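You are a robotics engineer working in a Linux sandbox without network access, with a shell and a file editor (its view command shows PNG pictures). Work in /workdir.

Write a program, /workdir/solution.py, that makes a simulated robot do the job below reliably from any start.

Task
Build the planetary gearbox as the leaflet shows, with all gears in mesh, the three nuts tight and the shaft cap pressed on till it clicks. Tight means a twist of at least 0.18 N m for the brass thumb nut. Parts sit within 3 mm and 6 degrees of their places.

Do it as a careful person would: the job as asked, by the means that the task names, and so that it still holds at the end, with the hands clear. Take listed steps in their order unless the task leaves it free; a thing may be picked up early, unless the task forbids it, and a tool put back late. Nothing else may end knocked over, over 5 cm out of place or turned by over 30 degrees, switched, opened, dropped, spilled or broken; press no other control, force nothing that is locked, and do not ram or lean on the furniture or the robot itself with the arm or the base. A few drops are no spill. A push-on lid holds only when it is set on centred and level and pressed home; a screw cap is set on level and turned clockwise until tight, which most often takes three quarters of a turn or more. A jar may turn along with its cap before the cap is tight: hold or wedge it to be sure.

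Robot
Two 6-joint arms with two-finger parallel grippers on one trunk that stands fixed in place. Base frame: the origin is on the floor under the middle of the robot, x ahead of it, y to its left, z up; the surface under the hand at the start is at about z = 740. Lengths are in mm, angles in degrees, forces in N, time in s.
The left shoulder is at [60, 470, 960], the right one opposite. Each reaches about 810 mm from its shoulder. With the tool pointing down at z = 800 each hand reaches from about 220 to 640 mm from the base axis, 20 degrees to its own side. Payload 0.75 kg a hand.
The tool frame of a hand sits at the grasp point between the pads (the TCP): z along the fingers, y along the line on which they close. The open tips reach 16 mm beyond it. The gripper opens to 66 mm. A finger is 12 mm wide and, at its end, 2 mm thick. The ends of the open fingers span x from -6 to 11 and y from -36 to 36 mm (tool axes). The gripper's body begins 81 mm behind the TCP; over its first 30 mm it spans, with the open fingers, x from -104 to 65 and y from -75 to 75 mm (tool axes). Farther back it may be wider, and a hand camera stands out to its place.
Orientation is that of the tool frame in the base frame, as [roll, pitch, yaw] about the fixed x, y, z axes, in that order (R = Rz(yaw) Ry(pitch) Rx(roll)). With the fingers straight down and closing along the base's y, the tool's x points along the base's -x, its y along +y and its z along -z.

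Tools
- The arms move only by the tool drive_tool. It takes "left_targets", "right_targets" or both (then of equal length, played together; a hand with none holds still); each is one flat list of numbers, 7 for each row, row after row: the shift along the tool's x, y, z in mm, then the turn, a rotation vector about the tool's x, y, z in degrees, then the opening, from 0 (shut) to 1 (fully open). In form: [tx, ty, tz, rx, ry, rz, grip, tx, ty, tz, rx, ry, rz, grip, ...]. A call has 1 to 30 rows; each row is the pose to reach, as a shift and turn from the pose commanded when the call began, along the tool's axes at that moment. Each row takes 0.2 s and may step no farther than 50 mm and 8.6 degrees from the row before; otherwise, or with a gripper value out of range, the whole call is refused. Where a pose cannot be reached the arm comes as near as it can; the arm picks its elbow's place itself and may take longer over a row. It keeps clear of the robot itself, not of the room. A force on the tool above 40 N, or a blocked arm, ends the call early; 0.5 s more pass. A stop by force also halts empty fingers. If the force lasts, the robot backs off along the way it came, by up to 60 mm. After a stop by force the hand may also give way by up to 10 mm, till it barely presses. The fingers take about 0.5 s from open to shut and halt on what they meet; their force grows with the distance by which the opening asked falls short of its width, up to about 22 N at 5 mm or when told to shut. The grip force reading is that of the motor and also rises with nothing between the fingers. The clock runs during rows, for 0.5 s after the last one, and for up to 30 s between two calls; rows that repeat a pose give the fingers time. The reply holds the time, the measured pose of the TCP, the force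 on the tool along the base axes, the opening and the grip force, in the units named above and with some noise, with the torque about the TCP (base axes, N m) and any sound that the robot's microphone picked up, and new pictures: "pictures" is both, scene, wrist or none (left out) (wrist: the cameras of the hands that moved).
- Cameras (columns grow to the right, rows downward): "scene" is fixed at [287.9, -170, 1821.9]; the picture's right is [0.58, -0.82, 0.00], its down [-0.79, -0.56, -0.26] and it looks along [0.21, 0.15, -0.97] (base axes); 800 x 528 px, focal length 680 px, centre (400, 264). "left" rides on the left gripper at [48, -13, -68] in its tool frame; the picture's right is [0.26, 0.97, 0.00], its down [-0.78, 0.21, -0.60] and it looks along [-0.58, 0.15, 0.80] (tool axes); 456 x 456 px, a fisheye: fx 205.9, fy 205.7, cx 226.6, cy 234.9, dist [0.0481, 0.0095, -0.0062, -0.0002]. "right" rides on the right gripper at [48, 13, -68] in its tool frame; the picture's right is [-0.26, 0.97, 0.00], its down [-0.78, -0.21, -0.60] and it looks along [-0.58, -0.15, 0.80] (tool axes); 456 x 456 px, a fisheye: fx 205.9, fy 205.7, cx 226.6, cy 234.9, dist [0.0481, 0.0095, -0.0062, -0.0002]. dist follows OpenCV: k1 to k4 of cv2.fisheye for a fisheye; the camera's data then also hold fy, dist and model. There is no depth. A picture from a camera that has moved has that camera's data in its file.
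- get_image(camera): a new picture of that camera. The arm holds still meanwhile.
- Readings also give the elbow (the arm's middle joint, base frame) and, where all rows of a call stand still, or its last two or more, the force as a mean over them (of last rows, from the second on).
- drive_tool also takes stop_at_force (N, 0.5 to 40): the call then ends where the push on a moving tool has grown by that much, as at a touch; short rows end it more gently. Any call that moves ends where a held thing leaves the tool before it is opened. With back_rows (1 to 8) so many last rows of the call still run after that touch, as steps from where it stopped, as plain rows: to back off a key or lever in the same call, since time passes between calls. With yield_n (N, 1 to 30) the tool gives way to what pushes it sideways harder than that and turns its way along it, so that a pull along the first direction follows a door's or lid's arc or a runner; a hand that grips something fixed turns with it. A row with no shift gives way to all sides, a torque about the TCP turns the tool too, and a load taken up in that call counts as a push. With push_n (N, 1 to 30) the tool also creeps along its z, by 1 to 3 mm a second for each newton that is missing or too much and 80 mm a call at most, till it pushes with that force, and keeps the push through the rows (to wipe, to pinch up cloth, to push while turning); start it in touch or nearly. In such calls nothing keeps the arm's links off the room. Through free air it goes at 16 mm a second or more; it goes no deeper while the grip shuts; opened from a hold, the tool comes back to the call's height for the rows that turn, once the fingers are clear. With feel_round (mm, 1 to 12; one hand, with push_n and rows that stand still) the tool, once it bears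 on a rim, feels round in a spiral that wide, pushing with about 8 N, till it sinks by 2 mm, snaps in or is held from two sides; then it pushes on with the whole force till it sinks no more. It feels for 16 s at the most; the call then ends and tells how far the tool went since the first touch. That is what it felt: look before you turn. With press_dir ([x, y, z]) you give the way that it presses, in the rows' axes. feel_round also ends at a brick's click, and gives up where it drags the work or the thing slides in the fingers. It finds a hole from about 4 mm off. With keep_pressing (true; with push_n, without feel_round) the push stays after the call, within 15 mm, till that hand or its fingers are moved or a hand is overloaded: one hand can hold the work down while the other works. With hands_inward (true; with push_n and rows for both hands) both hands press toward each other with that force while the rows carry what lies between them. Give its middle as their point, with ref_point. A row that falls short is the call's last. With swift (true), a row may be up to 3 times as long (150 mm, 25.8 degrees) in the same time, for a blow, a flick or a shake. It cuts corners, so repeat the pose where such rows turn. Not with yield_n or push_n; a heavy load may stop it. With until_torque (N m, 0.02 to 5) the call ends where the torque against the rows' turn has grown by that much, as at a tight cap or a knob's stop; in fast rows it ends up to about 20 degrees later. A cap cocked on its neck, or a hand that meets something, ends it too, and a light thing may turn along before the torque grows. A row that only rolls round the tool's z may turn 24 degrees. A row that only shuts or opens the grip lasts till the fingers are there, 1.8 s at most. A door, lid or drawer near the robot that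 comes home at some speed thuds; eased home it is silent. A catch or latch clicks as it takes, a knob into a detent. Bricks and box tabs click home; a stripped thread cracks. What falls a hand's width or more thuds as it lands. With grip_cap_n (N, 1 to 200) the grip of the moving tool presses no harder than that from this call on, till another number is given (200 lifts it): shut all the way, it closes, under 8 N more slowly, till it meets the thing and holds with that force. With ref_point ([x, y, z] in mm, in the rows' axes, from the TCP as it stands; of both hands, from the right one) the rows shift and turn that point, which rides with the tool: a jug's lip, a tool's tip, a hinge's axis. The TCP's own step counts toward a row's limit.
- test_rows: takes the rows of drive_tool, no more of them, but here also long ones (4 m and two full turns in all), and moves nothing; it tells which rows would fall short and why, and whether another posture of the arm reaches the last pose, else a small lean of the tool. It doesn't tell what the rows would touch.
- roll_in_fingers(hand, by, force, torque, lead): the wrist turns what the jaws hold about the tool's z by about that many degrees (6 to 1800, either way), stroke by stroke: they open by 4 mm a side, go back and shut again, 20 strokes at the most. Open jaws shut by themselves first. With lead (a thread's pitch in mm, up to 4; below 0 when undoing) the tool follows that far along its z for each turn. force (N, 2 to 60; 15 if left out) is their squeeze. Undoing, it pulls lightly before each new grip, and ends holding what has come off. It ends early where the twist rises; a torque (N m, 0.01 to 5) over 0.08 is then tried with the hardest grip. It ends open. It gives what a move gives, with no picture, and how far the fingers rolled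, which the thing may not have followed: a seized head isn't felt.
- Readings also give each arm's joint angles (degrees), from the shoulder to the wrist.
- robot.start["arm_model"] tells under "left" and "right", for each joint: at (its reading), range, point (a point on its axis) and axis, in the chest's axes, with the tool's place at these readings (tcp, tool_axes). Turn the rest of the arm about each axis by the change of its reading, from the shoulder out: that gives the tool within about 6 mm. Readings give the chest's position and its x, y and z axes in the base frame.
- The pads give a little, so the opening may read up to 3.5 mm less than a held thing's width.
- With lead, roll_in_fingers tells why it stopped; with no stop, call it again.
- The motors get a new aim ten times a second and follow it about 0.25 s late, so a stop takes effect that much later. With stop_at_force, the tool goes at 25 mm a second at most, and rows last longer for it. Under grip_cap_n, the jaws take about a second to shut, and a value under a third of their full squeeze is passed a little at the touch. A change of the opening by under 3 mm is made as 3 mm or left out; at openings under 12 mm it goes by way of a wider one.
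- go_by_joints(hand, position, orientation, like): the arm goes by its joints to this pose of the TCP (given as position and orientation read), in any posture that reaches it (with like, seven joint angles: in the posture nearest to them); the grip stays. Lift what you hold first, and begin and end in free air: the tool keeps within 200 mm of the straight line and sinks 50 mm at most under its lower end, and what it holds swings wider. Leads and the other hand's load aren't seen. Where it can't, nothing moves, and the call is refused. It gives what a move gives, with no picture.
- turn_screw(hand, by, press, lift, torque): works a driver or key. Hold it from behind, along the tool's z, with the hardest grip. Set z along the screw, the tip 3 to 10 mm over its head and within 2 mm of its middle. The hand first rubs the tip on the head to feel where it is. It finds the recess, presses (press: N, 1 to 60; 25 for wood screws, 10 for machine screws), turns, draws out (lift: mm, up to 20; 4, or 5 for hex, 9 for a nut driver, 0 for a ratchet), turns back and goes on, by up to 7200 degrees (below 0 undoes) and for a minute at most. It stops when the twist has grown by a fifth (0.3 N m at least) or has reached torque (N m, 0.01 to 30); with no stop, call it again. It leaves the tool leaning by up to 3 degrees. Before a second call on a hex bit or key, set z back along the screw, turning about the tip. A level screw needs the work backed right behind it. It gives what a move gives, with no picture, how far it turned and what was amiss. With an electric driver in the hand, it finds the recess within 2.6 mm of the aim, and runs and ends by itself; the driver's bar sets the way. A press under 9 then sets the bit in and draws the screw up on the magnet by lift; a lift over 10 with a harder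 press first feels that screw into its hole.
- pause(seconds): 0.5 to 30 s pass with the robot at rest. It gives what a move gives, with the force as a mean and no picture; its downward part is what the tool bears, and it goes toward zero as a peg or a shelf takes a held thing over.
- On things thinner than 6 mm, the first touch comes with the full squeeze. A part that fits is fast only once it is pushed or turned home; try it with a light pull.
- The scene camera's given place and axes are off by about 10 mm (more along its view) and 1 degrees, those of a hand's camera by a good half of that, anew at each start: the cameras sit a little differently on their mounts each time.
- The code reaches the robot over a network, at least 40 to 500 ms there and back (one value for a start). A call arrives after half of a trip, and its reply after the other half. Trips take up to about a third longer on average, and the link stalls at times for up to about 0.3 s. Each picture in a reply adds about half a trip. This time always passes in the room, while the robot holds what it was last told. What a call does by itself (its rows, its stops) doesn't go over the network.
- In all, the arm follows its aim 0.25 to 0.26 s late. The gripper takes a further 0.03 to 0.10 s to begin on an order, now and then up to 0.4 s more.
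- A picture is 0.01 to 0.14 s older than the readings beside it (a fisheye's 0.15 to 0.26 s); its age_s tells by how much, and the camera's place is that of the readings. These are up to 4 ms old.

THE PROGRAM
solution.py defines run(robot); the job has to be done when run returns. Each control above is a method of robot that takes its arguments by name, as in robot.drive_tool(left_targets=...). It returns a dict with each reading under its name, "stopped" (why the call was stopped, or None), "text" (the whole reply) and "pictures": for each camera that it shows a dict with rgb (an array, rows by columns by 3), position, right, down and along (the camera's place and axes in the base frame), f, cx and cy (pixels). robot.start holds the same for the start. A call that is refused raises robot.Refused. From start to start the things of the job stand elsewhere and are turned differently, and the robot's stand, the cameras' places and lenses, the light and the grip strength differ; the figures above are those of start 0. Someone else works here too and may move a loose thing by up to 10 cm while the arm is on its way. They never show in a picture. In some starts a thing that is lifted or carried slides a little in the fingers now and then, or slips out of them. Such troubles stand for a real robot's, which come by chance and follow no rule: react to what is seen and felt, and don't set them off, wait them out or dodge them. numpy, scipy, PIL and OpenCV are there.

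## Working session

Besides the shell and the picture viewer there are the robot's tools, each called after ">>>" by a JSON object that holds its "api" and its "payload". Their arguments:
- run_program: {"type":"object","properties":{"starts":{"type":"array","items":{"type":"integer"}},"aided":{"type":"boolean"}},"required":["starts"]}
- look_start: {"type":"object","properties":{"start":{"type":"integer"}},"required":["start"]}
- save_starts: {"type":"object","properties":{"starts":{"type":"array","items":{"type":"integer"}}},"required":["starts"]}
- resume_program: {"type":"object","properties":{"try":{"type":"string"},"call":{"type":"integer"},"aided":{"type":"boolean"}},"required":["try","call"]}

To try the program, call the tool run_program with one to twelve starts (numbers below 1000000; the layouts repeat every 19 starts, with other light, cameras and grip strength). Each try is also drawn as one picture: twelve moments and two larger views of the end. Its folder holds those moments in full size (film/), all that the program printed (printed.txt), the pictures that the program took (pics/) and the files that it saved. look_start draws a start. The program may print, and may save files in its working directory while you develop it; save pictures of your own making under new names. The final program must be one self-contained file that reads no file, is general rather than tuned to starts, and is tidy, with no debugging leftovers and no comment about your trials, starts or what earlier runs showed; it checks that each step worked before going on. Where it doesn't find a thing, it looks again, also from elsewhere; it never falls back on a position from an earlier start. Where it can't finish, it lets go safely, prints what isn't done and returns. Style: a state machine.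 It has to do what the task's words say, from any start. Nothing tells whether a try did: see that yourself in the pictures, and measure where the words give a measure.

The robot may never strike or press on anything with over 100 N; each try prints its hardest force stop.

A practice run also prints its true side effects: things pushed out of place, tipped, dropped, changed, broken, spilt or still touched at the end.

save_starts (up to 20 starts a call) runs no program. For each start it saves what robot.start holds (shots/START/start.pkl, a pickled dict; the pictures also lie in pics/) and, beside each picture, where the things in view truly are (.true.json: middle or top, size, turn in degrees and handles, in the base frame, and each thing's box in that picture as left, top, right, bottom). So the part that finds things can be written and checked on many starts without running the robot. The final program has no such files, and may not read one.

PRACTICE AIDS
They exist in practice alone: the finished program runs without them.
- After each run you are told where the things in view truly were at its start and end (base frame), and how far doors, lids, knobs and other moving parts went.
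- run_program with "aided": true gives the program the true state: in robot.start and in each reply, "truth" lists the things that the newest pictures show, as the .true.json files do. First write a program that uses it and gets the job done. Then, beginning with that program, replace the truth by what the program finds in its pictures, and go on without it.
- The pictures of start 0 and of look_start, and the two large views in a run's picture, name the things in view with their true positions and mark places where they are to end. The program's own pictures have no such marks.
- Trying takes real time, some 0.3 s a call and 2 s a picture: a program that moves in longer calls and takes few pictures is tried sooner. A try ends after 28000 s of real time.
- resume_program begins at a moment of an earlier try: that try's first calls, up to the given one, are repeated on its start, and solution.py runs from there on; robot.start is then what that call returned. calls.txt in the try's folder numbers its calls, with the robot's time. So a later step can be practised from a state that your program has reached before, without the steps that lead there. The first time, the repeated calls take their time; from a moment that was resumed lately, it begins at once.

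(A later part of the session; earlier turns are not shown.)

View /workdir/v/a.png

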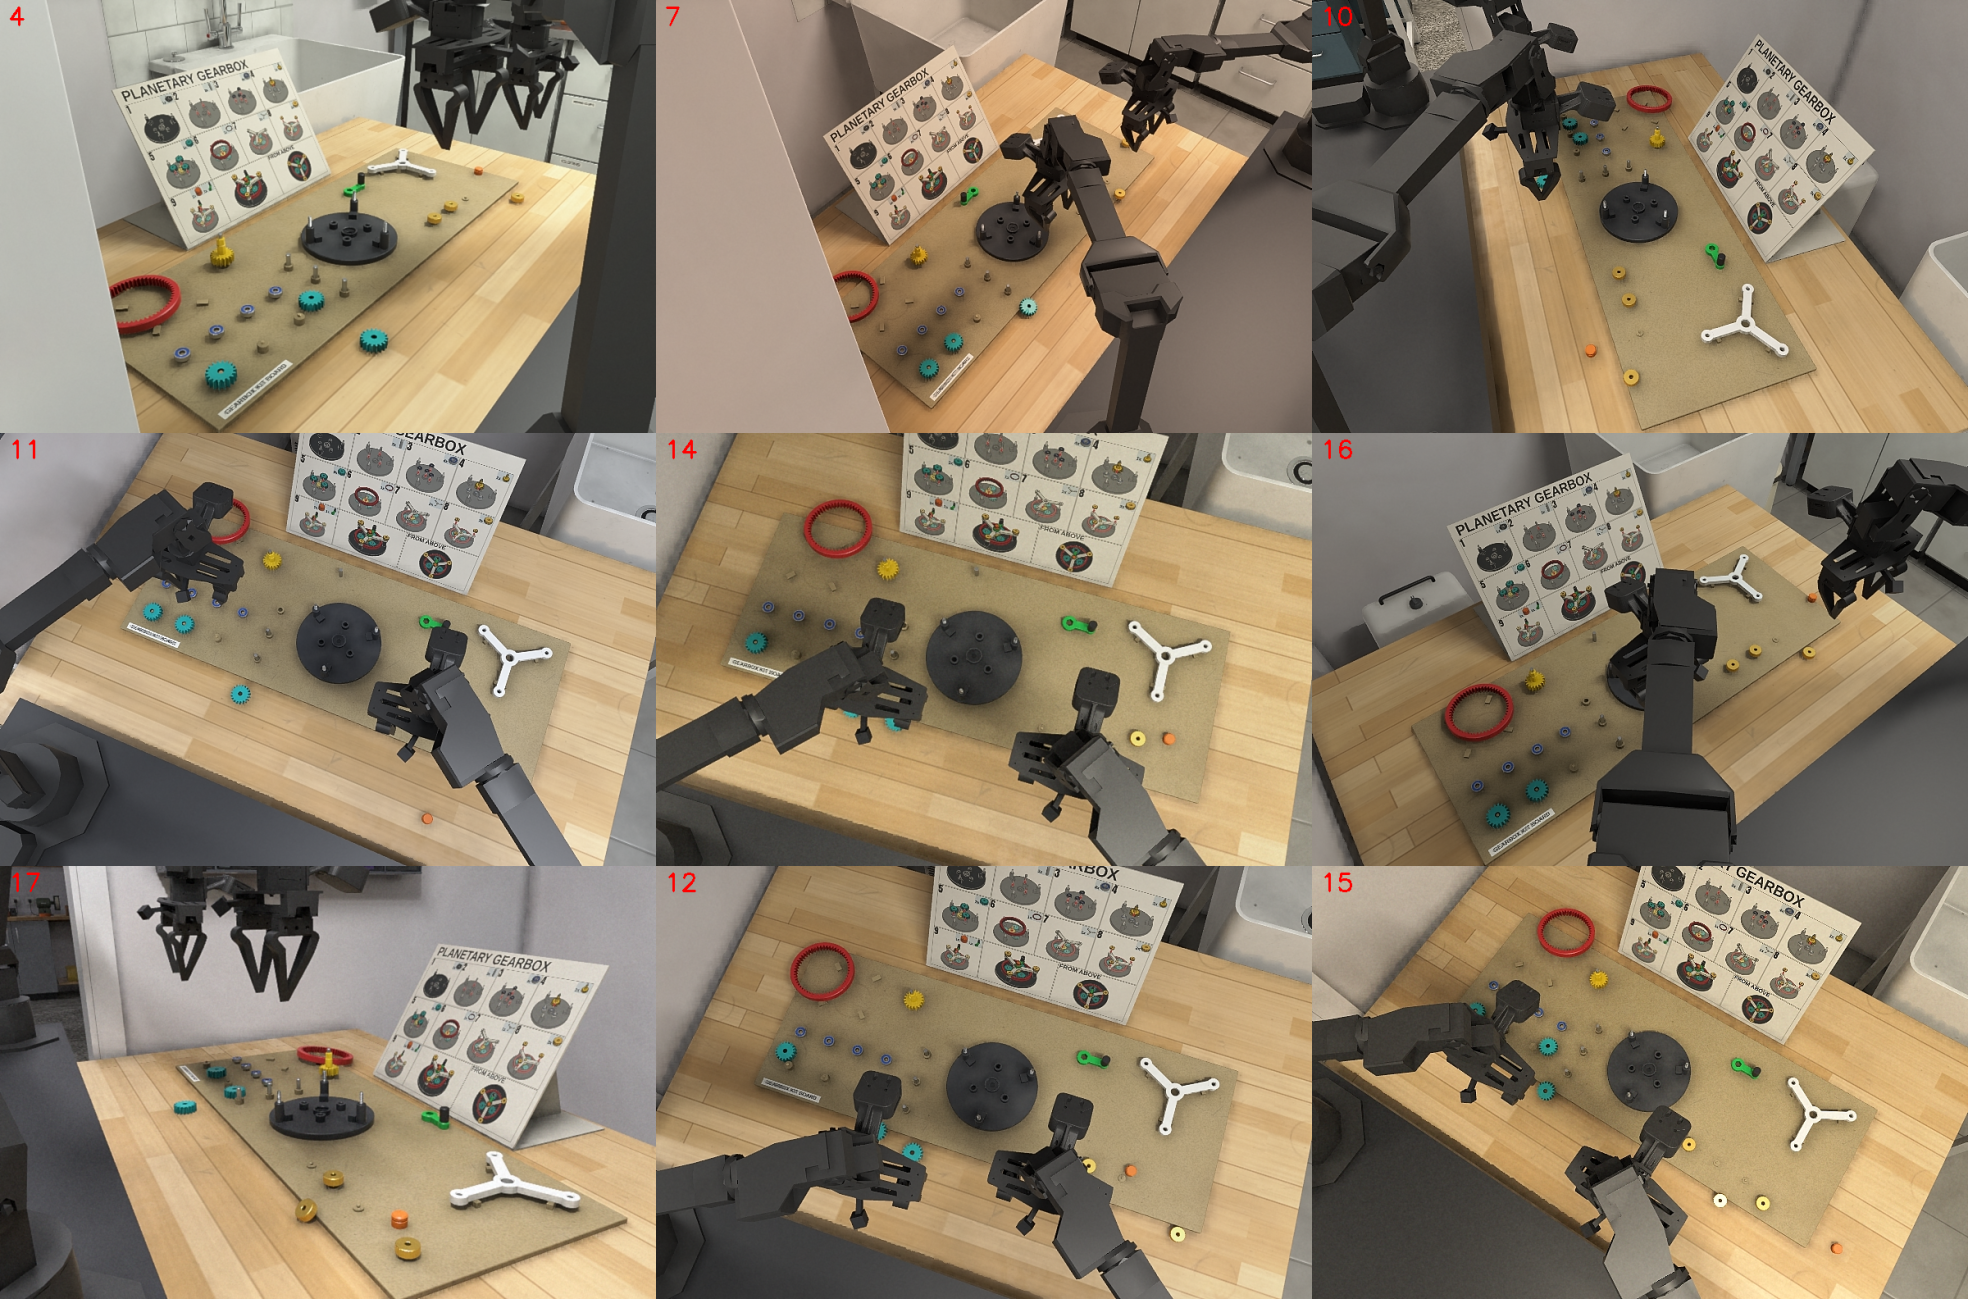

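```bash
cd /workdir; cat > dev/base0.py <<'E'
import numpy as np, cv2, pickle, os, time
from scipy.spatial.transform import Rotation as Rot
def rpy(o): return Rot.from_euler('xyz',o,degrees=True).as_matrix()
def rz(a): return Rot.from_euler('z',a,degrees=True).as_matrix()
def ry(a): return Rot.from_euler('y',a,degrees=True).as_matrix()
def rx(a): return Rot.from_euler('x',a,degrees=True).as_matrix()
def rv(R): return Rot.from_matrix(R).as_rotvec(degrees=True)
def mat(v): return Rot.from_rotvec(v,degrees=True).as_matrix()
DOWN=np.diag([-1.,1,-1])
LOG=[]
class Arm:
    def __init__(s,robot,side):
        s.robot=robot; s.side=side; s.r=robot.start; s.g=1.0
    @property
    def p(s): return np.array(s.r[s.side+'_position'])
    @property
    def R(s): return rpy(s.r[s.side+'_orientation'])
    def rows(s,rows,**k):
        s.r=s.robot.drive_tool(**{s.side+'_targets':[float(x) for r in rows for x in r]},**k)
        LOG.append(('rows',s.side,rows,k,{a:b for a,b in s.r.items()}))
        return s.r
    def rel(s,d,w=(0,0,0),g=None,step=30,hold=0,n=None,**k):
        if g is not None: s.g=g
        d=np.array(d,float);w=np.array(w,float)
        n=n or int(max(1,np.ceil(np.linalg.norm(d)/step),np.ceil(np.linalg.norm(w)/7)))
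        rows=[[*(d*i/n),*(w*i/n),s.g] for i in range(1,n+1)]
        return s.rows(rows+[rows[-1]]*hold,**k)
    def goto(s,p,R,g=None,it=1,**k):
        for i in range(it):
            s.rel(s.R.T@(np.array(p)-s.p),rv(s.R.T@R),g,**k)
        return s.r
    def pic(s,cam=None,tag=''):
        r=s.robot.get_image(camera=cam or s.side)
        LOG.append(('pic',s.side,tag,None,dict(r)))
        return r
    def show(s,t=''):
        r=s.r;h=s.side
        print(t,r['t'],r[h+'_position'],r[h+'_orientation'],'F',r[h+'_force'],'T',r[h+'_ft_torque'],'gap',r[h+'_finger_gap'],r[h+'_grasp_force'],r['stopped'])
def save():
    pickle.dump(LOG,open('log.pkl','wb'))
E
cat > dev/e1.py <<'E'
def run(robot):
    print(os.getcwd(), os.listdir('.'))
    print([a for a in dir(robot) if not a.startswith('_')])
    L=Arm(robot,'left');R=Arm(robot,'right')
    R.goto([330,-330,1000],DOWN);R.show()
    print(R.r['text'])
    # leaflet
    for p,Rm in [([600,120,930],ry(-75)@DOWN),([660,130,900],ry(-75)@DOWN),([660,30,900],ry(-75)@DOWN),([520,20,900],ry(-25)@DOWN),([530,0,850],ry(-15)@DOWN),([540,0,830],DOWN),([510,220,800],DOWN),([490,150,810],DOWN),([640,210,850],DOWN),([620,360,850],ry(-10)@DOWN)]:
        L.goto(p,Rm);L.show(str(p))
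        L.goto(p,Rm);L.show(str(p))
        r=L.pic()
    print(r['text']); print(r.keys())
    L.goto([330,330,1000],DOWN)
    for p,Rm in [([600,-320,860],DOWN),([660,-100,830],ry(-10)@DOWN),([435,-170,800],DOWN),([400,-400,830],DOWN)]:
        R.goto(p,Rm);R.show(str(p))
        R.goto(p,Rm);R.show(str(p))
        r=R.pic()
    R.goto([330,-330,1000],DOWN);R.pic('scene')
    save()
E
cat dev/base0.py dev/e1.py > solution.py
```

```text
(no output)
```

>>> {"api": "run_program", "payload": {"starts": [0], "aided": true}}

```text
start 0: the program ran to its end; ended at 47 s after 46 calls; force stops 0; side effects: none; picture: runs/003_start0/film.png
truly, at the start (base frame, mm): steel dowel middle [430.0, 150.0, 763.0], turned -90.0 degrees; planet gear middle [440.0, 395.0, 759.0], turned -90.0 degrees; steel dowel middle [488.0, 150.0, 763.0], turned -90.0 degrees; planet gear middle [445.0, 207.0, 755.0], turned -16.0 degrees; steel dowel middle [546.0, 150.0, 763.0], turned -90.0 degrees; planet gear middle [376.0, 145.0, 753.0], turned 53.0 degrees; blue bearing middle [510.0, 400.0, 757.0], turned -90.0 degrees; blue bearing middle [510.0, 340.0, 757.0], turned -90.0 degrees; blue bearing middle [510.0, 280.0, 757.0], turned -90.0 degrees; blue bearing middle [510.0, 220.0, 757.0], turned -90.0 degrees; sun gear middle [640.0, 210.0, 780.0], turned -90.0 degrees; ring gear middle [645.0, 360.0, 760.0], turned 148.0 degrees; three-armed cover middle [601.0, -320.0, 761.0], turned -90.0 degrees; hand crank middle [686.0, -87.0, 765.0], turned 92.0 degrees; brass thumb nut middle [435.0, -140.0, 758.0], turned -90.0 degrees; brass thumb nut middle [435.0, -205.0, 758.0], turned -90.0 degrees
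truly, at the end (base frame, mm): steel dowel middle [430.0, 150.0, 763.0], turned -90.0 degrees; planet gear middle [440.0, 395.0, 759.0], turned -90.0 degrees; steel dowel middle [488.0, 150.0, 763.0], turned -90.0 degrees; planet gear middle [445.0, 207.0, 755.0], turned -16.0 degrees; steel dowel middle [546.0, 150.0, 763.0], turned -90.0 degrees; planet gear middle [376.0, 145.0, 753.0], turned 53.0 degrees; blue bearing middle [510.0, 400.0, 757.0], turned -90.0 degrees; blue bearing middle [510.0, 340.0, 757.0], turned -90.0 degrees; blue bearing middle [510.0, 280.0, 757.0], turned -90.0 degrees; blue bearing middle [510.0, 220.0, 757.0], turned -90.0 degrees; sun gear middle [640.0, 210.0, 780.0], turned -90.0 degrees; ring gear middle [645.0, 360.0, 760.0], turned 148.0 degrees; three-armed cover middle [601.0, -320.0, 761.0], turned -90.0 degrees; hand crank middle [686.0, -87.0, 765.0], turned 92.0 degrees; brass thumb nut middle [426.0, -134.0, 757.0], turned -178.0 degrees; brass thumb nut middle [435.0, -205.0, 758.0], turned -90.0 degrees
, 24.4, -179.5] F [1.1, -2.0, 1.9] T [0.04, 0.04, 0.06] gap 65.9 0.0 None
[530, 0, 850] 15.9 [517.1, 12.2, 888.8] [-179.8, 22.7, 179.5] F [5.7, -7.2, -1.5] T [0.09, 0.01, -0.01] gap 65.9 0.1 None
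[540, 0, 830] 16.9 [517.2, 11.6, 895.5] [-179.0, 22.6, -180.0] F [-1.8, 1.1, -1.1] T [-0.01, -0.03, 0.02] gap 65.9 0.0 None
[540, 0, 830] 17.7 [516.6, 12.9, 886.9] [-179.5, 22.0, 179.7] F [5.6, -7.4, -0.7] T [0.05, 0.0, 0.04] gap 65.9 0.0 None
[510, 220, 800] 20.1 [512.9, 218.8, 801.8] [-179.1, 0.0, -179.6] F [7.4, -4.7, -1.8] T [0.03, -0.01, 0.02] gap 65.9 0.1 None
[510, 220, 800] 20.9 [510.6, 221.7, 799.2] [-179.9, -0.1, 179.9] F [7.4, -3.7, -2.0] T [-0.04, -0.05, -0.06] gap 65.9 0.0 None
[490, 150, 810] 22.3 [487.0, 149.9, 819.1] [-179.9, 0.4, 179.6] F [-7.0, 5.1, 1.0] T [-0.03, 0.0, -0.08] gap 65.9 0.0 None
[490, 150, 810] 23.3 [489.6, 148.2, 811.1] [179.8, -0.2, 179.8] F [-7.6, 4.9, 0.0] T [0.05, -0.03, -0.05] gap 65.9 0.1 None
[640, 210, 850] 25.1 [593.6, 191.2, 838.5] [-179.6, 0.2, -179.4] F [-2.2, 1.4, 1.4] T [0.04, -0.03, 0.04] gap 65.9 0.1 None
[640, 210, 850] 25.9 [594.2, 190.8, 839.3] [-179.5, 0.4, -179.6] F [-2.0, 0.8, 0.7] T [0.03, -0.05, 0.07] gap 65.9 0.1 None
[620, 360, 850] 28.1 [618.2, 361.1, 837.3] [-179.8, 8.6, -179.5] F [10.4, -2.7, -1.6] T [0.02, 0.04, 0.03] gap 65.9 0.1 None
[620, 360, 850] 28.9 [619.7, 362.1, 850.3] [180.0, 10.3, 180.0] F [9.3, -1.3, -1.0] T [0.0, 0.0, 0.0] gap 65.9 0.1 None
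taken
dict_keys(['stopped', 'text', 'taken', 'truth', 'pictures'])
[600, -320, 860] 34.7 [596.8, -316.4, 862.0] [179.5, -0.6, 180.0] F [-8.8, -2.6, -0.6] T [0.01, -0.01, -0.1] gap 65.9 0.1 None
[600, -320, 860] 35.5 [603.3, -318.0, 861.3] [179.8, 0.8, 180.0] F [2.2, 1.2, 1.2] T [0.01, 0.08, -0.09] gap 65.9 0.0 None
[660, -100, 830] 37.0 [627.5, -231.0, 863.6] [179.7, 6.0, -179.5] F [-11.8, -5.8, 3.6] T [0.06, 0.01, 0.1] gap 65.9 0.0 None
[660, -100, 830] 37.9 [629.2, -230.4, 869.3] [179.4, 6.5, -179.8] F [-3.0, -1.2, 6.2] T [0.01, 0.08, 0.09] gap 65.9 0.0 None
[435, -170, 800] 40.4 [444.0, -182.6, 779.9] [-178.8, -0.9, 178.4] F [8.7, -0.2, 2.8] T [0.1, 0.01, 0.03] gap 65.1 0.1 None
[435, -170, 800] 41.2 [419.2, -157.0, 792.8] [-179.7, -1.0, -178.4] F [5.0, 3.9, -2.5] T [-0.05, 0.02, 0.01] gap 65.9 0.1 None
[400, -400, 830] 43.7 [398.6, -396.4, 834.7] [179.4, -0.2, 179.7] F [5.1, 2.2, -2.1] T [-0.04, 0.03, -0.02] gap 65.9 0.0 None
[400, -400, 830] 44.5 [400.6, -398.2, 833.6] [179.3, 0.8, -179.8] F [1.8, 1.2, 0.8] T [0.02, 0.07, -0.12] gap 65.9 0.1 None
```

```bash
cd /workdir; ls runs/003_start0 runs/003_start0/pics; head -40 runs/003_start0/printed.txt; head -20 runs/003_start0/calls.txt
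```

```text
runs/003_start0:
calls.txt
film
film.png
log.pkl
pics
printed.txt
solution.py

runs/003_start0/pics:
000_left.json
000_left.png
000_right.json
000_right.png
000_scene.json
000_scene.png
005_left.json
005_left.png
008_left.json
008_left.png
012_left.json
012_left.png
015_left.json
015_left.png
019_left.json
019_left.png
022_left.json
022_left.png
025_left.json
025_left.png
029_left.json
029_left.png
032_left.json
032_left.png
036_left.json
036_left.png
041_right.json
041_right.png
045_right.json
045_right.png
048_right.json
048_right.png
052_right.json
052_right.png
054_scene.json
054_scene.png
/workdir/runs/003_start0 ['.link', 'solution.py', 'printed.txt', 'pics']
['Refused', 'start']
 2.0 [330.3, -329.3, 999.3] [179.7, -0.3, 179.8] F [3.2, 3.1, 0.7] T [-0.07, 0.05, -0.06] gap 65.9 0.0 None
t: 2.0
left_position: [275.8, 88.8, 1057.1]
left_orientation: [178.9, -0.5, 179.9]
left_force: [0.8, -2.4, 1.8]
left_ft_torque: [0.03, 0.06, -0.02]
left_finger_gap: 65.9
left_grasp_force: 0.1
left_joint angles: [60.5, 16.8, 0.0, 68.1, -0.1, 96.4, 60.3]
left_elbow: [131.1, 345.0, 1230.1]
right_position: [330.3, -329.3, 999.3]
right_orientation: [179.7, -0.3, 179.8]
right_force: [3.2, 3.1, 0.7]
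right_ft_torque: [-0.07, 0.05, -0.06]
right_finger_gap: 65.9
right_grasp_force: 0.0
right_joint angles: [27.2, -8.9, 0.0, 111.7, 0.5, 77.3, 27.2]
right_elbow: [70.9, -463.8, 1266.0]
right joints allow a turn about the tool's z of: [140.0, -200.0]
chest position: [-0.2, 0.1, 960.0]
chest axes: [[1.0, 0.0, 0.0], [0.0, 1.0, 0.0], [0.0, 0.0, 1.0]]
[600, 120, 930] 5.0 [595.4, 119.2, 929.2] [-179.1, 73.7, -178.9] F [-4.3, 4.4, 1.4] T [0.0, 0.05, -0.04] gap 65.9 0.1 None
[600, 120, 930] 5.8 [599.7, 118.6, 929.9] [180.0, 75.4, 179.6] F [-5.5, 4.6, 1.8] T [0.05, 0.03, 0.04] gap 65.9 0.0 None
[660, 130, 900] 7.2 [662.0, 133.2, 900.2] [-178.5, 75.2, -178.2] F [-5.8, 4.8, 2.8] T [-0.08, 0.02, 0.11] gap 65.9 0.1 None
[660, 130, 900] 8.0 [662.5, 132.1, 899.8] [179.9, 75.2, 179.9] F [-7.3, 6.1, 1.6] T [0.0, -0.08, 0.05] gap 65.9 0.0 None
[660, 30, 900] 9.6 [659.0, 30.2, 901.2] [179.1, 75.0, 178.6] F [-7.5, 9.3, 3.0] T [-0.07, -0.07, -0.07] gap 65.9 0.1 None
[660, 30, 900] 10.6 [659.1, 31.8, 898.3] [179.0, 74.9, 179.1] F [-4.2, 4.0, 2.0] T [0.01, 0.07, -0.05] gap 65.9 0.2 None
[520, 20, 900] 13.1 [522.6, 22.9, 882.1] [178.8, 24.4, 179.9] F [-1.5, 0.8, -3.1] T [-0.03, -0.04, 0.03] gap 65.9 0.1 None
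[520, 20, 900] 13.9 [519.9, 20.0, 896.3] [179.5, 24.7, -180.0] F [0.2, 0.7, -3.6] T [-0.1, -0.04, 0.03] gap 65.9 0.1 None
[530, 0, 850] 14.9 [520.9, 11.8, 908.2] [-178.7, 24.4, -179.5] F [1.1, -2.0, 1.9] T [0.04, 0.04, 0.06] gap 65.9 0.0 None
[530, 0, 850] 15.9 [517.1, 12.2, 888.8] [-179.8, 22.7, 179.5] F [5.7, -7.2, -1.5] T [0.09, 0.01, -0.01] gap 65.9 0.1 None
[540, 0, 830] 16.9 [517.2, 11.6, 895.5] [-179.0, 22.6, -180.0] F [-1.8, 1.1, -1.1] T [-0.01, -0.03, 0.02] gap 65.9 0.0 None
[540, 0, 830] 17.7 [516.6, 12.9, 886.9] [-179.5, 22.0, 179.7] F [5.6, -7.4, -0.7] T [0.05, 0.0, 0.04] gap 65.9 0.0 None
[510, 220, 800] 20.1 [512.9, 218.8, 801.8] [-179.1, 0.0, -179.6] F [7.4, -4.7, -1.8] T [0.03, -0.01, 0.02] gap 65.9 0.1 None
[510, 220, 800] 20.9 [510.6, 221.7, 799.2] [-179.9, -0.1, 179.9] F [7.4, -3.7, -2.0] T [-0.04, -0.05, -0.06] gap 65.9 0.0 None
[490, 150, 810] 22.3 [487.0, 149.9, 819.1] [-179.9, 0.4, 179.6] F [-7.0, 5.1, 1.0] T [-0.03, 0.0, -0.08] gap 65.9 0.0 None
[490, 150, 810] 23.3 [489.6, 148.2, 811.1] [179.8, -0.2, 179.8] F [-7.6, 4.9, 0.0] T [0.05, -0.03, -0.05] gap 65.9 0.1 None
[640, 210, 850] 25.1 [593.6, 191.2, 838.5] [-179.6, 0.2, -179.4] F [-2.2, 1.4, 1.4] T [0.04, -0.03, 0.04] gap 65.9 0.1 None
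1 2.0 s drive_tool
2 5.0 s drive_tool
3 5.8 s drive_tool
4 5.9 s get_image
5 7.2 s drive_tool
6 8.0 s drive_tool
7 8.1 s get_image
8 9.6 s drive_tool
9 10.6 s drive_tool
10 10.7 s get_image
11 13.1 s drive_tool
12 13.9 s drive_tool
13 14.0 s get_image
14 14.9 s drive_tool
15 15.9 s drive_tool
16 16.0 s get_image
17 16.9 s drive_tool
18 17.7 s drive_tool
19 17.8 s get_image
20 20.1 s drive_tool
```

```bash
cd /workdir; cat > dev/mont.py <<'E'
import sys,cv2,numpy as np
def mont(fs,out,cols=3,scale=1.0,crop=None):
    ims=[]
    for f in fs:
        im=cv2.imread(f) if isinstance(f,str) else f
        if crop: im=im[crop[1]:crop[3],crop[0]:crop[2]]
        im=cv2.resize(im,None,fx=scale,fy=scale,interpolation=cv2.INTER_CUBIC if scale>=1 else cv2.INTER_AREA)
        if isinstance(f,str): cv2.putText(im,f.split('/')[-1][:-4],(4,14),0,.5,(0,0,255),1)
        ims.append(im)
    h=max(i.shape[0] for i in ims);w=max(i.shape[1] for i in ims)
    ims=[cv2.copyMakeBorder(i,0,h-i.shape[0],0,w-i.shape[1],0) for i in ims]
    while len(ims)%cols: ims.append(ims[0]*0)
    cv2.imwrite(out,np.vstack([np.hstack(ims[i:i+cols]) for i in range(0,len(ims),cols)]))
if __name__=='__main__':
    a=sys.argv
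    crop=None
    if a[4].count(',')==3: crop=[int(x) for x in a[4].split(',')]; fs=a[5:]
    else: fs=a[4:]
    mont(fs,a[1],int(a[2]),float(a[3]),crop)
E
P=runs/003_start0/pics; python3 dev/mont.py v/a.png 3 1.4 $P/005_left.png $P/008_left.png $P/012_left.png $P/015_left.png $P/025_left.png $P/029_left.png
```

```text
(no output)
```

View /workdir/v/a.png

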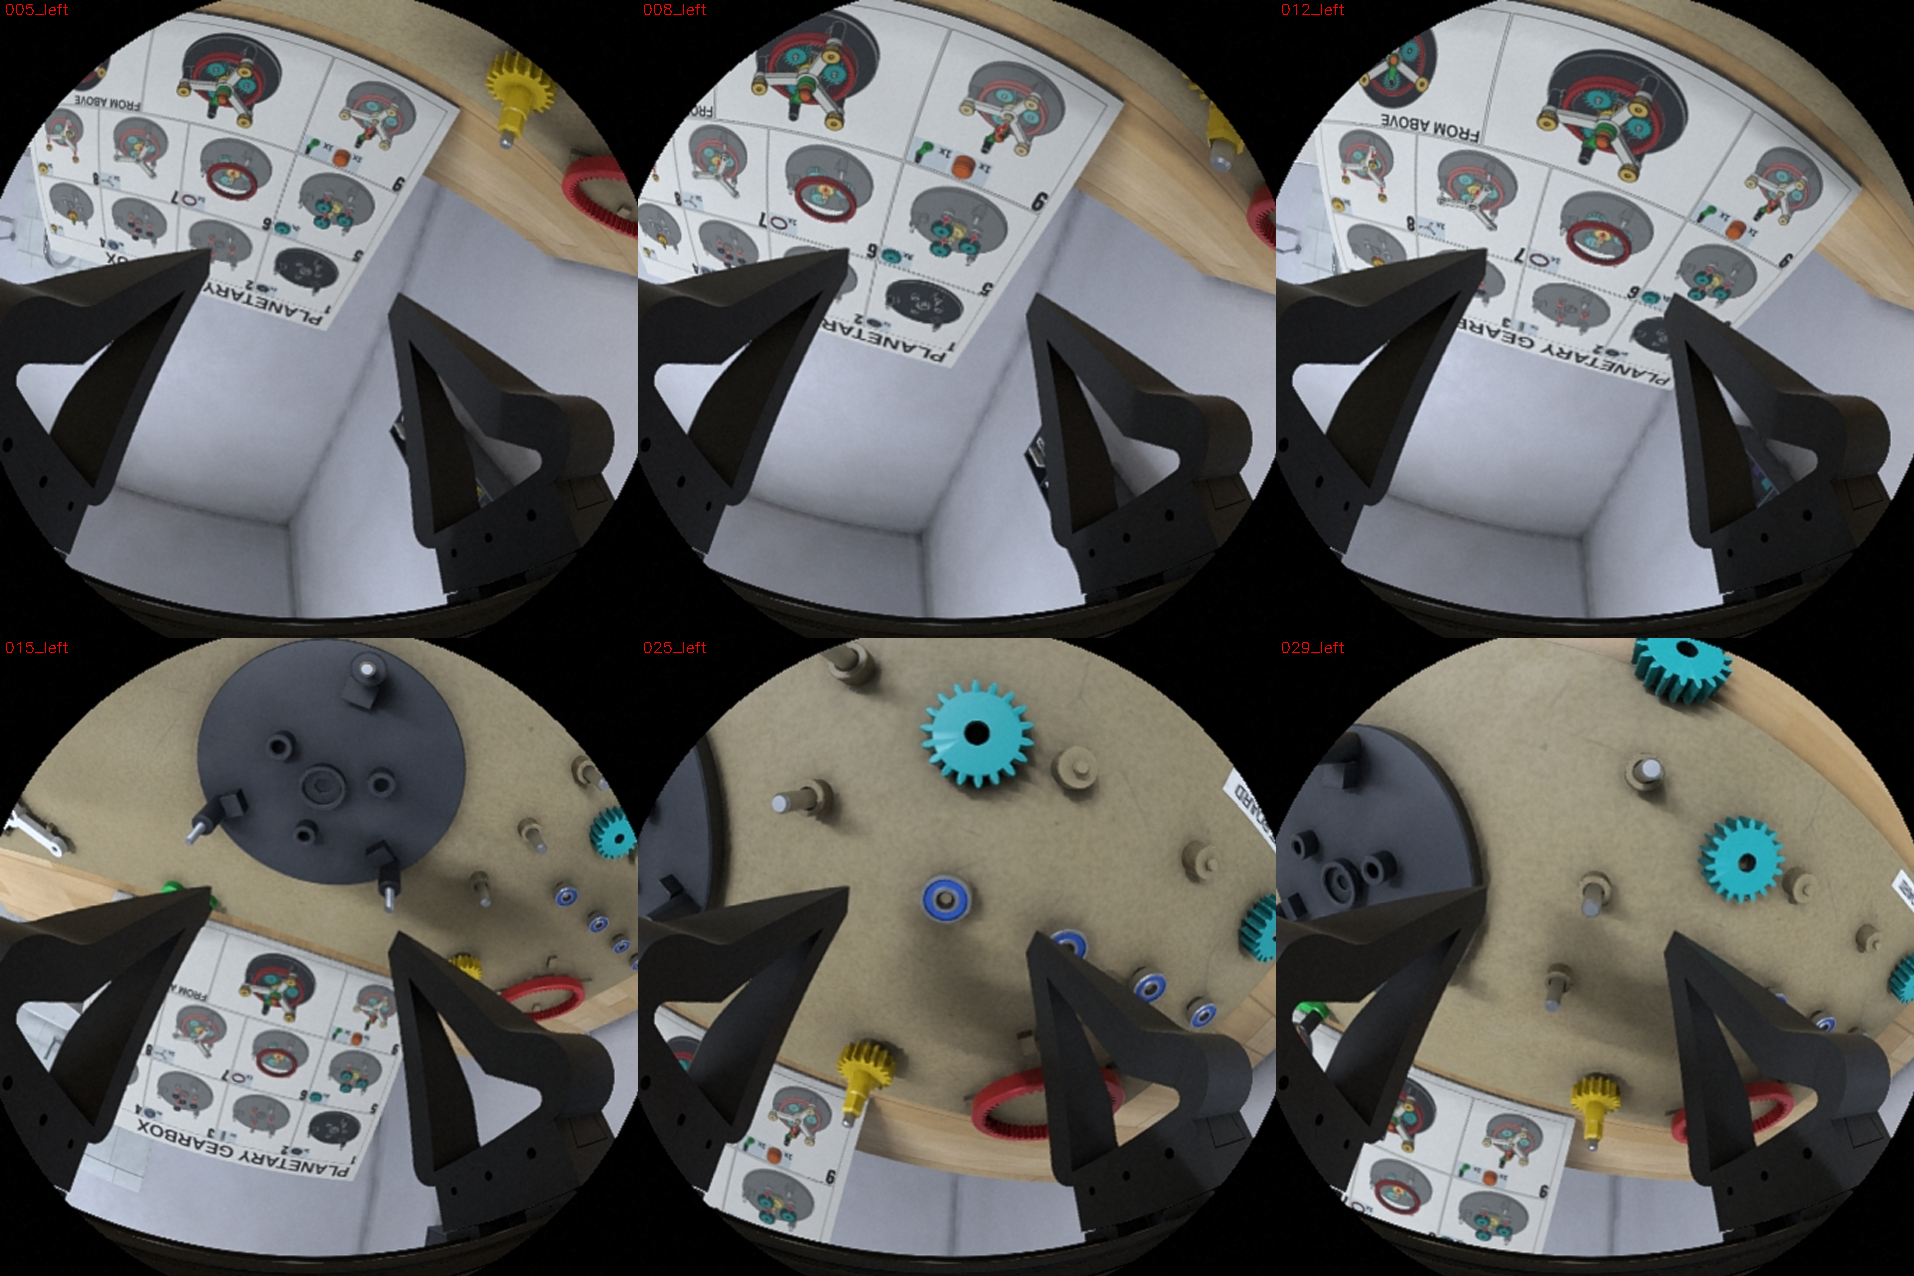

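```bash
cd /workdir; P=runs/003_start0/pics; python3 dev/mont.py v/a.png 3 1.4 $P/032_left.png $P/036_left.png $P/041_right.png $P/045_right.png $P/048_right.png $P/052_right.png
python3 - <<'E'
import pickle
L=pickle.load(open('/workdir/runs/003_start0/log.pkl','rb'))
seen=set()
for e in L:
    r=e[4]
    if e[0]=='pic':
        t=r['truth']
        t=t['things'] if isinstance(t,dict) else t
        for x in t:
            k=(x['name'],tuple(x['centre']))
            if k not in seen:
                seen.add(k)
                if x['name'] not in ('steel dowel','blue bearing','planet gear'): print(x)
print(L[-1][4].keys(), L[-1][4]['taken'], L[-2][4].keys())
for e in L:
    if e[0]=='rows' and 'short' in e[4]['text']: print(e[4]['text'][-600:]); break
E
```

```text
{'name': 'sun gear', 'centre': [640.0, 210.0, 780.0], 'size': [40.0, 39.0, 61.0], 'yaw': -90.0, 'tilt': 0, 'foot_top_z': [749.0, 810.0]}
{'name': 'ring gear', 'centre': [645.0, 360.0, 760.0], 'size': [128.0, 128.0, 14.0], 'yaw': 148.0, 'tilt': 4, 'foot_top_z': [747.0, 772.0]}
{'name': 'three-armed cover', 'centre': [601.0, -320.0, 761.0], 'size': [152.0, 134.0, 10.0], 'yaw': -90.0, 'tilt': 0, 'foot_top_z': [756.0, 766.0]}
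{'name': 'hand crank', 'centre': [686.0, -87.0, 765.0], 'size': [61.0, 28.0, 35.0], 'yaw': 92.0, 'tilt': 0, 'foot_top_z': [748.0, 783.0]}
{'name': 'brass thumb nut', 'centre': [435.0, -140.0, 758.0], 'size': [26.0, 26.0, 14.0], 'yaw': -90.0, 'tilt': 0, 'foot_top_z': [751.0, 765.0]}
{'name': 'brass thumb nut', 'centre': [435.0, -205.0, 758.0], 'size': [26.0, 26.0, 14.0], 'yaw': -90.0, 'tilt': 0, 'foot_top_z': [751.0, 765.0]}
{'name': 'brass thumb nut', 'centre': [424.0, -136.0, 757.0], 'size': [26.0, 26.0, 14.0], 'yaw': 179.0, 'tilt': 27, 'foot_top_z': [744.0, 771.0]}
{'name': 'brass thumb nut', 'centre': [426.0, -134.0, 757.0], 'size': [26.0, 26.0, 14.0], 'yaw': -178.0, 'tilt': 17, 'foot_top_z': [745.0, 769.0]}
dict_keys(['stopped', 'text', 'taken', 'truth', 'pictures'])  dict_keys(['stopped', 'text', 't', 'left_position', 'left_orientation', 'left_force', 'left_ft_torque', 'left_finger_gap', 'left_grasp_force', 'left_joint angles', 'left_elbow', 'right_position', 'right_orientation', 'right_force', 'right_ft_torque', 'right_finger_gap', 'right_grasp_force', 'right_joint angles', 'right_elbow', "right joints allow a turn about the tool's z of", 'chest position', 'chest axes', 'truth', 'pictures'])

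left hand out of reach, approached as far as the arm can: row 4 (row 4: joint 2 at its end (1 is at the shoulder); short by 5.0 mm and 0.0 degrees)
right_position: [329.4, -329.9, 998.5]
right_orientation: [179.6, -0.3, 179.9]
right_force: [2.9, 1.3, -0.4]
right_ft_torque: [-0.05, 0.0, -0.01]
right_finger_gap: 65.9
right_grasp_force: 0.1
right_joint angles: [27.1, -9.0, 0.0, 112.0, 0.5, 77.2, 27.1]
right_elbow: [69.9, -465.0, 1265.9]
left joints allow a turn about the tool's z of: [260.0, -80.0]
chest position: [-0.2, 0.1, 960.0]
chest axes: [[1.0, 0.0, 0.0], [0.0, 1.0, 0.0], [0.0, 0.0, 1.0]]
```

View /workdir/v/a.png

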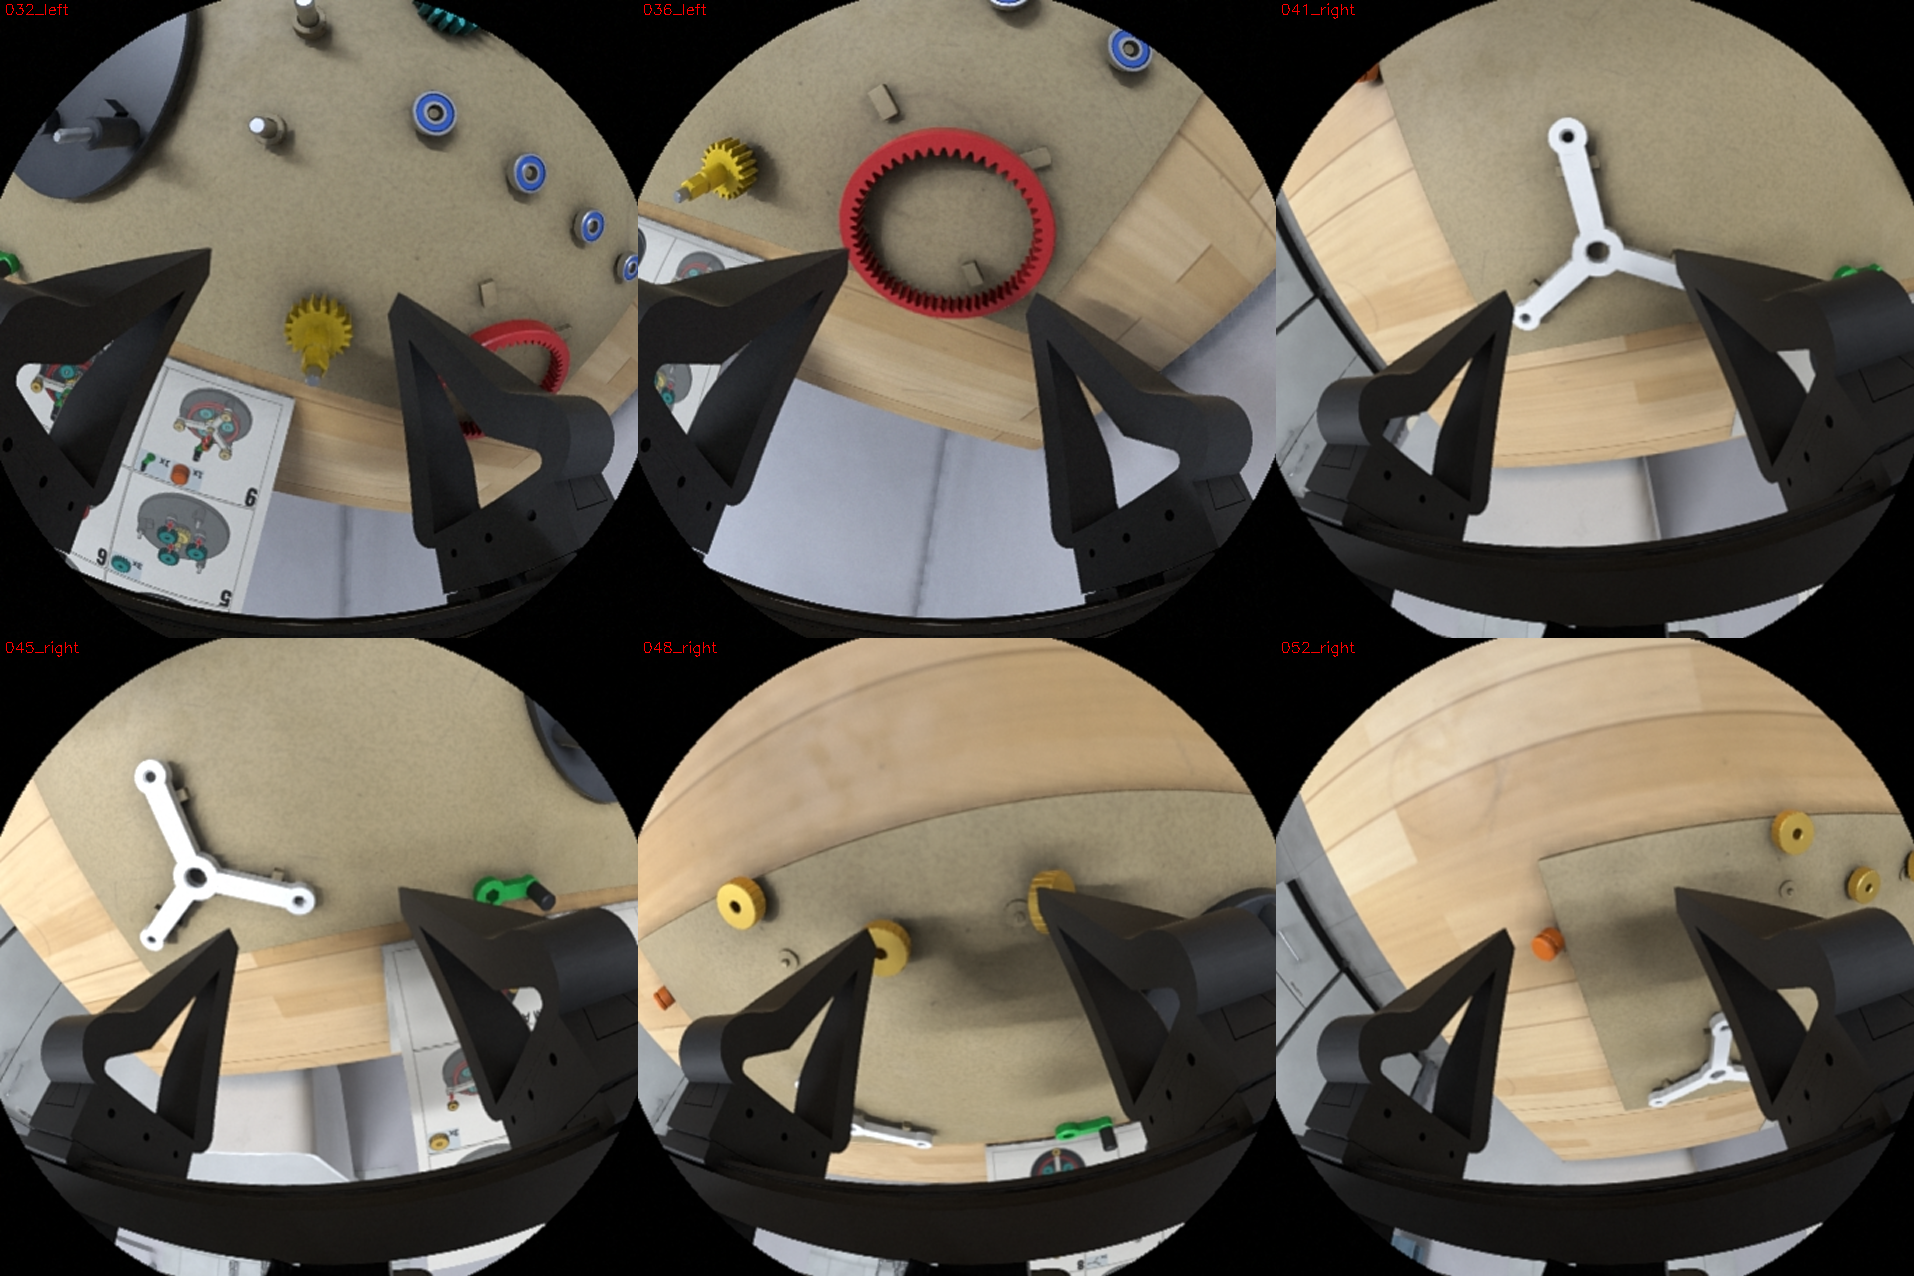

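```bash
cd /workdir; cat > dev/k0.py <<'E'
import numpy as np,pickle
from scipy.spatial.transform import Rotation as Rot
np.set_printoptions(precision=2,suppress=True,linewidth=200)
def fk(m,q):
    R=np.eye(3);t=np.zeros(3)
    for i in range(7):
        a=np.array(m['axis'][i]); 
        if not a.any(): continue
        p=np.array(m['point'][i]); Ri=Rot.from_rotvec(a/np.linalg.norm(a)*(q[i]-m['at'][i]),degrees=True).as_matrix()
        t=t+R@(p-Ri@p); R=R@Ri
    return R@np.array(m['tcp'])+t, R@np.array(m['tool_axes']).T
d=pickle.load(open('shots/0/start.pkl','rb'))
for s in ('left','right'):
    m=d['arm_model'][s]
    print(fk(m,[0]*7)); print(fk(m,[0,0,0,90,0,0,0]))
L=pickle.load(open('runs/003_start0/log.pkl','rb'))
for e in L:
    if e[0]=='rows':
        r=e[4];s=e[1]
        p,R=fk(d['arm_model'][s],r[s+'_joint angles'])
        Rr=Rot.from_euler('xyz',r[s+'_orientation'],degrees=True).as_matrix()
        print(s,np.array(r[s+'_joint angles']),p+r['chest position']-r[s+'_position'],Rot.from_matrix(R@Rr.T).as_rotvec(degrees=True), r['chest position'])
E
python3 dev/k0.py | head -40
python3 - <<'E'
import pickle,cv2,numpy as np
a=pickle.load(open('/workdir/shots/17/start.pkl','rb'))['pictures']['scene']['rgb'][0:220,130:470,::-1]
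b=pickle.load(open('/workdir/shots/4/start.pkl','rb'))['pictures']['scene']['rgb'][0:220,430:770,::-1]
im=np.hstack([a,b]); im=(255*(im/255.)**.55).astype(np.uint8)
cv2.imwrite('/workdir/v/a.png',cv2.resize(im,None,fx=2.2,fy=2.2,interpolation=cv2.INTER_CUBIC))
E
```

```text
(array([119.46, 469.95, 799.74]), array([[ 1.,  0., -0.],
       [-0.,  1.,  0.],
       [ 0., -0.,  1.]]))
(array([619.26, 469.97, 300.16]), array([[ 0., -0.,  1.],
       [-0.,  1.,  0.],
       [-1., -0.,  0.]]))
(array([ 119.5 , -469.99,  799.77]), array([[ 1., -0., -0.],
       [ 0.,  1., -0.],
       [ 0.,  0.,  1.]]))
(array([ 619.31, -470.  ,  300.08]), array([[ 0.,  0.,  1.],
       [ 0.,  1., -0.],
       [-1.,  0.,  0.]]))
right [ 27.2  -8.9   0.  111.7   0.5  77.3  27.2] [-0.25  0.16  0.07] [ 0.09 -0.03  0.04] [-0.2, 0.1, 960.0]
left [  45.6   40.5    0.    82.6 -100.7   44.4  121.2] [-0.07  0.31  0.35] [-0.05 -0.    0.01] [-0.2, 0.1, 960.0]
left [  45.3   41.3    0.    82.3 -103.8   44.7  123.1] [-0.18  0.06 -0.36] [ 0.11  0.04 -0.01] [-0.2, 0.1, 960.0]
left [  39.5   51.1    0.    69.  -103.8   39.5  120. ] [0.2  0.22 0.44] [-0.   -0.03 -0.04] [-0.2, 0.1, 960.0]
left [  39.5   51.3    0.    68.8 -103.7   39.4  119.5] [-0.01  0.81 -0.46] [-0.02  0.07  0.15] [-0.2, 0.1, 960.0]
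left [ 47.2  70.2   0.   30.  -78.9  45.8  89.3] [-0.17 -0.18 -0.44] [ 0.1  -0.02 -0.01] [-0.2, 0.1, 960.0]
left [ 47.2  70.5   0.   29.7 -78.7  46.4  89.5] [-0.24  0.14  0.38] [-0.1   0.03  0.06] [-0.2, 0.1, 960.0]
left [ 49.9  60.4   0.   28.2 -19.7  76.9  52. ] [-0.34 -0.06 -0.34] [ 0.07  0.05 -0.04] [-0.2, 0.1, 960.0]
left [ 50.2  59.4   0.   27.4 -19.4  77.9  51.8] [-0.37 -0.22  0.33] [-0.07  0.04 -0.01] [-0.2, 0.1, 960.0]
left [ 50.2  64.7   0.   14.7 -17.8  84.   49.6] [-0.26  0.16 -0.71] [ 0.07  0.09 -0.03] [-0.2, 0.1, 960.0]
left [ 50.2  64.4   0.   18.4 -17.   82.3  49.7] [-0.36 -0.    0.29] [-0.07  0.08 -0.  ] [-0.2, 0.1, 960.0]
left [ 50.1  64.8   0.   16.4 -16.6  83.4  49.5] [-0.02 -0.03 -0.14] [ 0.05 -0.04 -0.02] [-0.2, 0.1, 960.0]
left [ 50.   64.2   0.   19.1 -16.3  82.   49.6] [-0.37 -0.26 -0.24] [-0.03  0.04 -0.15] [-0.2, 0.1, 960.0]
left [28.7 43.2  0.  73.8  0.9 62.6 28.7] [-0.42  0.33  0.23] [ 0.01 -0.01  0.06] [-0.2, 0.1, 960.0]
left [28.8 43.2  0.  74.4  0.1 62.5 28.7] [-0.16  0.35  0.01] [ 0.07 -0.02  0.09] [-0.2, 0.1, 960.0]
left [36.9 45.   0.  66.9 -0.2 67.9 36.6] [-0.23  0.5  -0.7 ] [0.13 0.08 0.07] [-0.2, 0.1, 960.0]
left [36.9 46.8  0.  65.   0.  68.5 36.7] [-0.29 -0.52 -0.29] [-0.02 -0.01  0.05] [-0.2, 0.1, 960.0]
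left [27.5 69.9  0.  14.1  0.2 95.6 28.1] [-0.06  0.32  0.25] [ 0.04 -0.11  0.03] [-0.2, 0.1, 960.0]
left [27.5 70.1  0.  13.5  0.2 95.7 27.9] [0.21 0.26 0.49] [-0.   -0.18  0.03] [-0.2, 0.1, 960.0]
left [11.6 45.2  0.  63.2 -1.8 63.3 12.8] [-0.41  0.19 -0.4 ] [0.03 0.09 0.07] [-0.2, 0.1, 960.0]
left [11.6 43.3  0.  64.3 -2.3 62.4 12.5] [-0.23  0.37 -0.06] [-0.01  0.03  0.06] [-0.2, 0.1, 960.0]
left [ 27.6 -10.    0.  111.7  -0.7  76.9  27.1] [-0.25 -0.31  0.31] [-0.03 -0.01 -0.  ] [-0.2, 0.1, 960.0]
right [15.7 48.6  0.  51.4  0.6 80.5 15.6] [-0.14 -0.47 -0.14] [-0.06 -0.   -0.05] [-0.2, 0.1, 960.0]
right [15.6 49.   0.  50.7  0.  79.4 15.6] [ 0.17 -0.13  0.26] [ 0.04 -0.11 -0.05] [-0.2, 0.1, 960.0]
right [23.5 66.   0.  17.3 -2.  91.1 22.8] [-0.14  0.24  0.31] [0.04 0.02 0.  ] [-0.2, 0.1, 960.0]
right [23.5 68.   0.  12.2 -2.  93.6 23. ] [-0.08  0.42  0.44] [ 0.02 -0.03 -0.02] [-0.2, 0.1, 960.0]
right [36.9 40.1  0.  84.8 -0.4 56.6 38.6] [ 0.13 -0.36 -0.13] [0.01 0.02 0.06] [-0.2, -0.0, 960.0]
right [40.9 37.8  0.  86.1  0.6 57.  39. ] [-0.07  0.61  0.68] [ 0.12 -0.03 -0.09] [-0.2, 0.1, 960.0]
```

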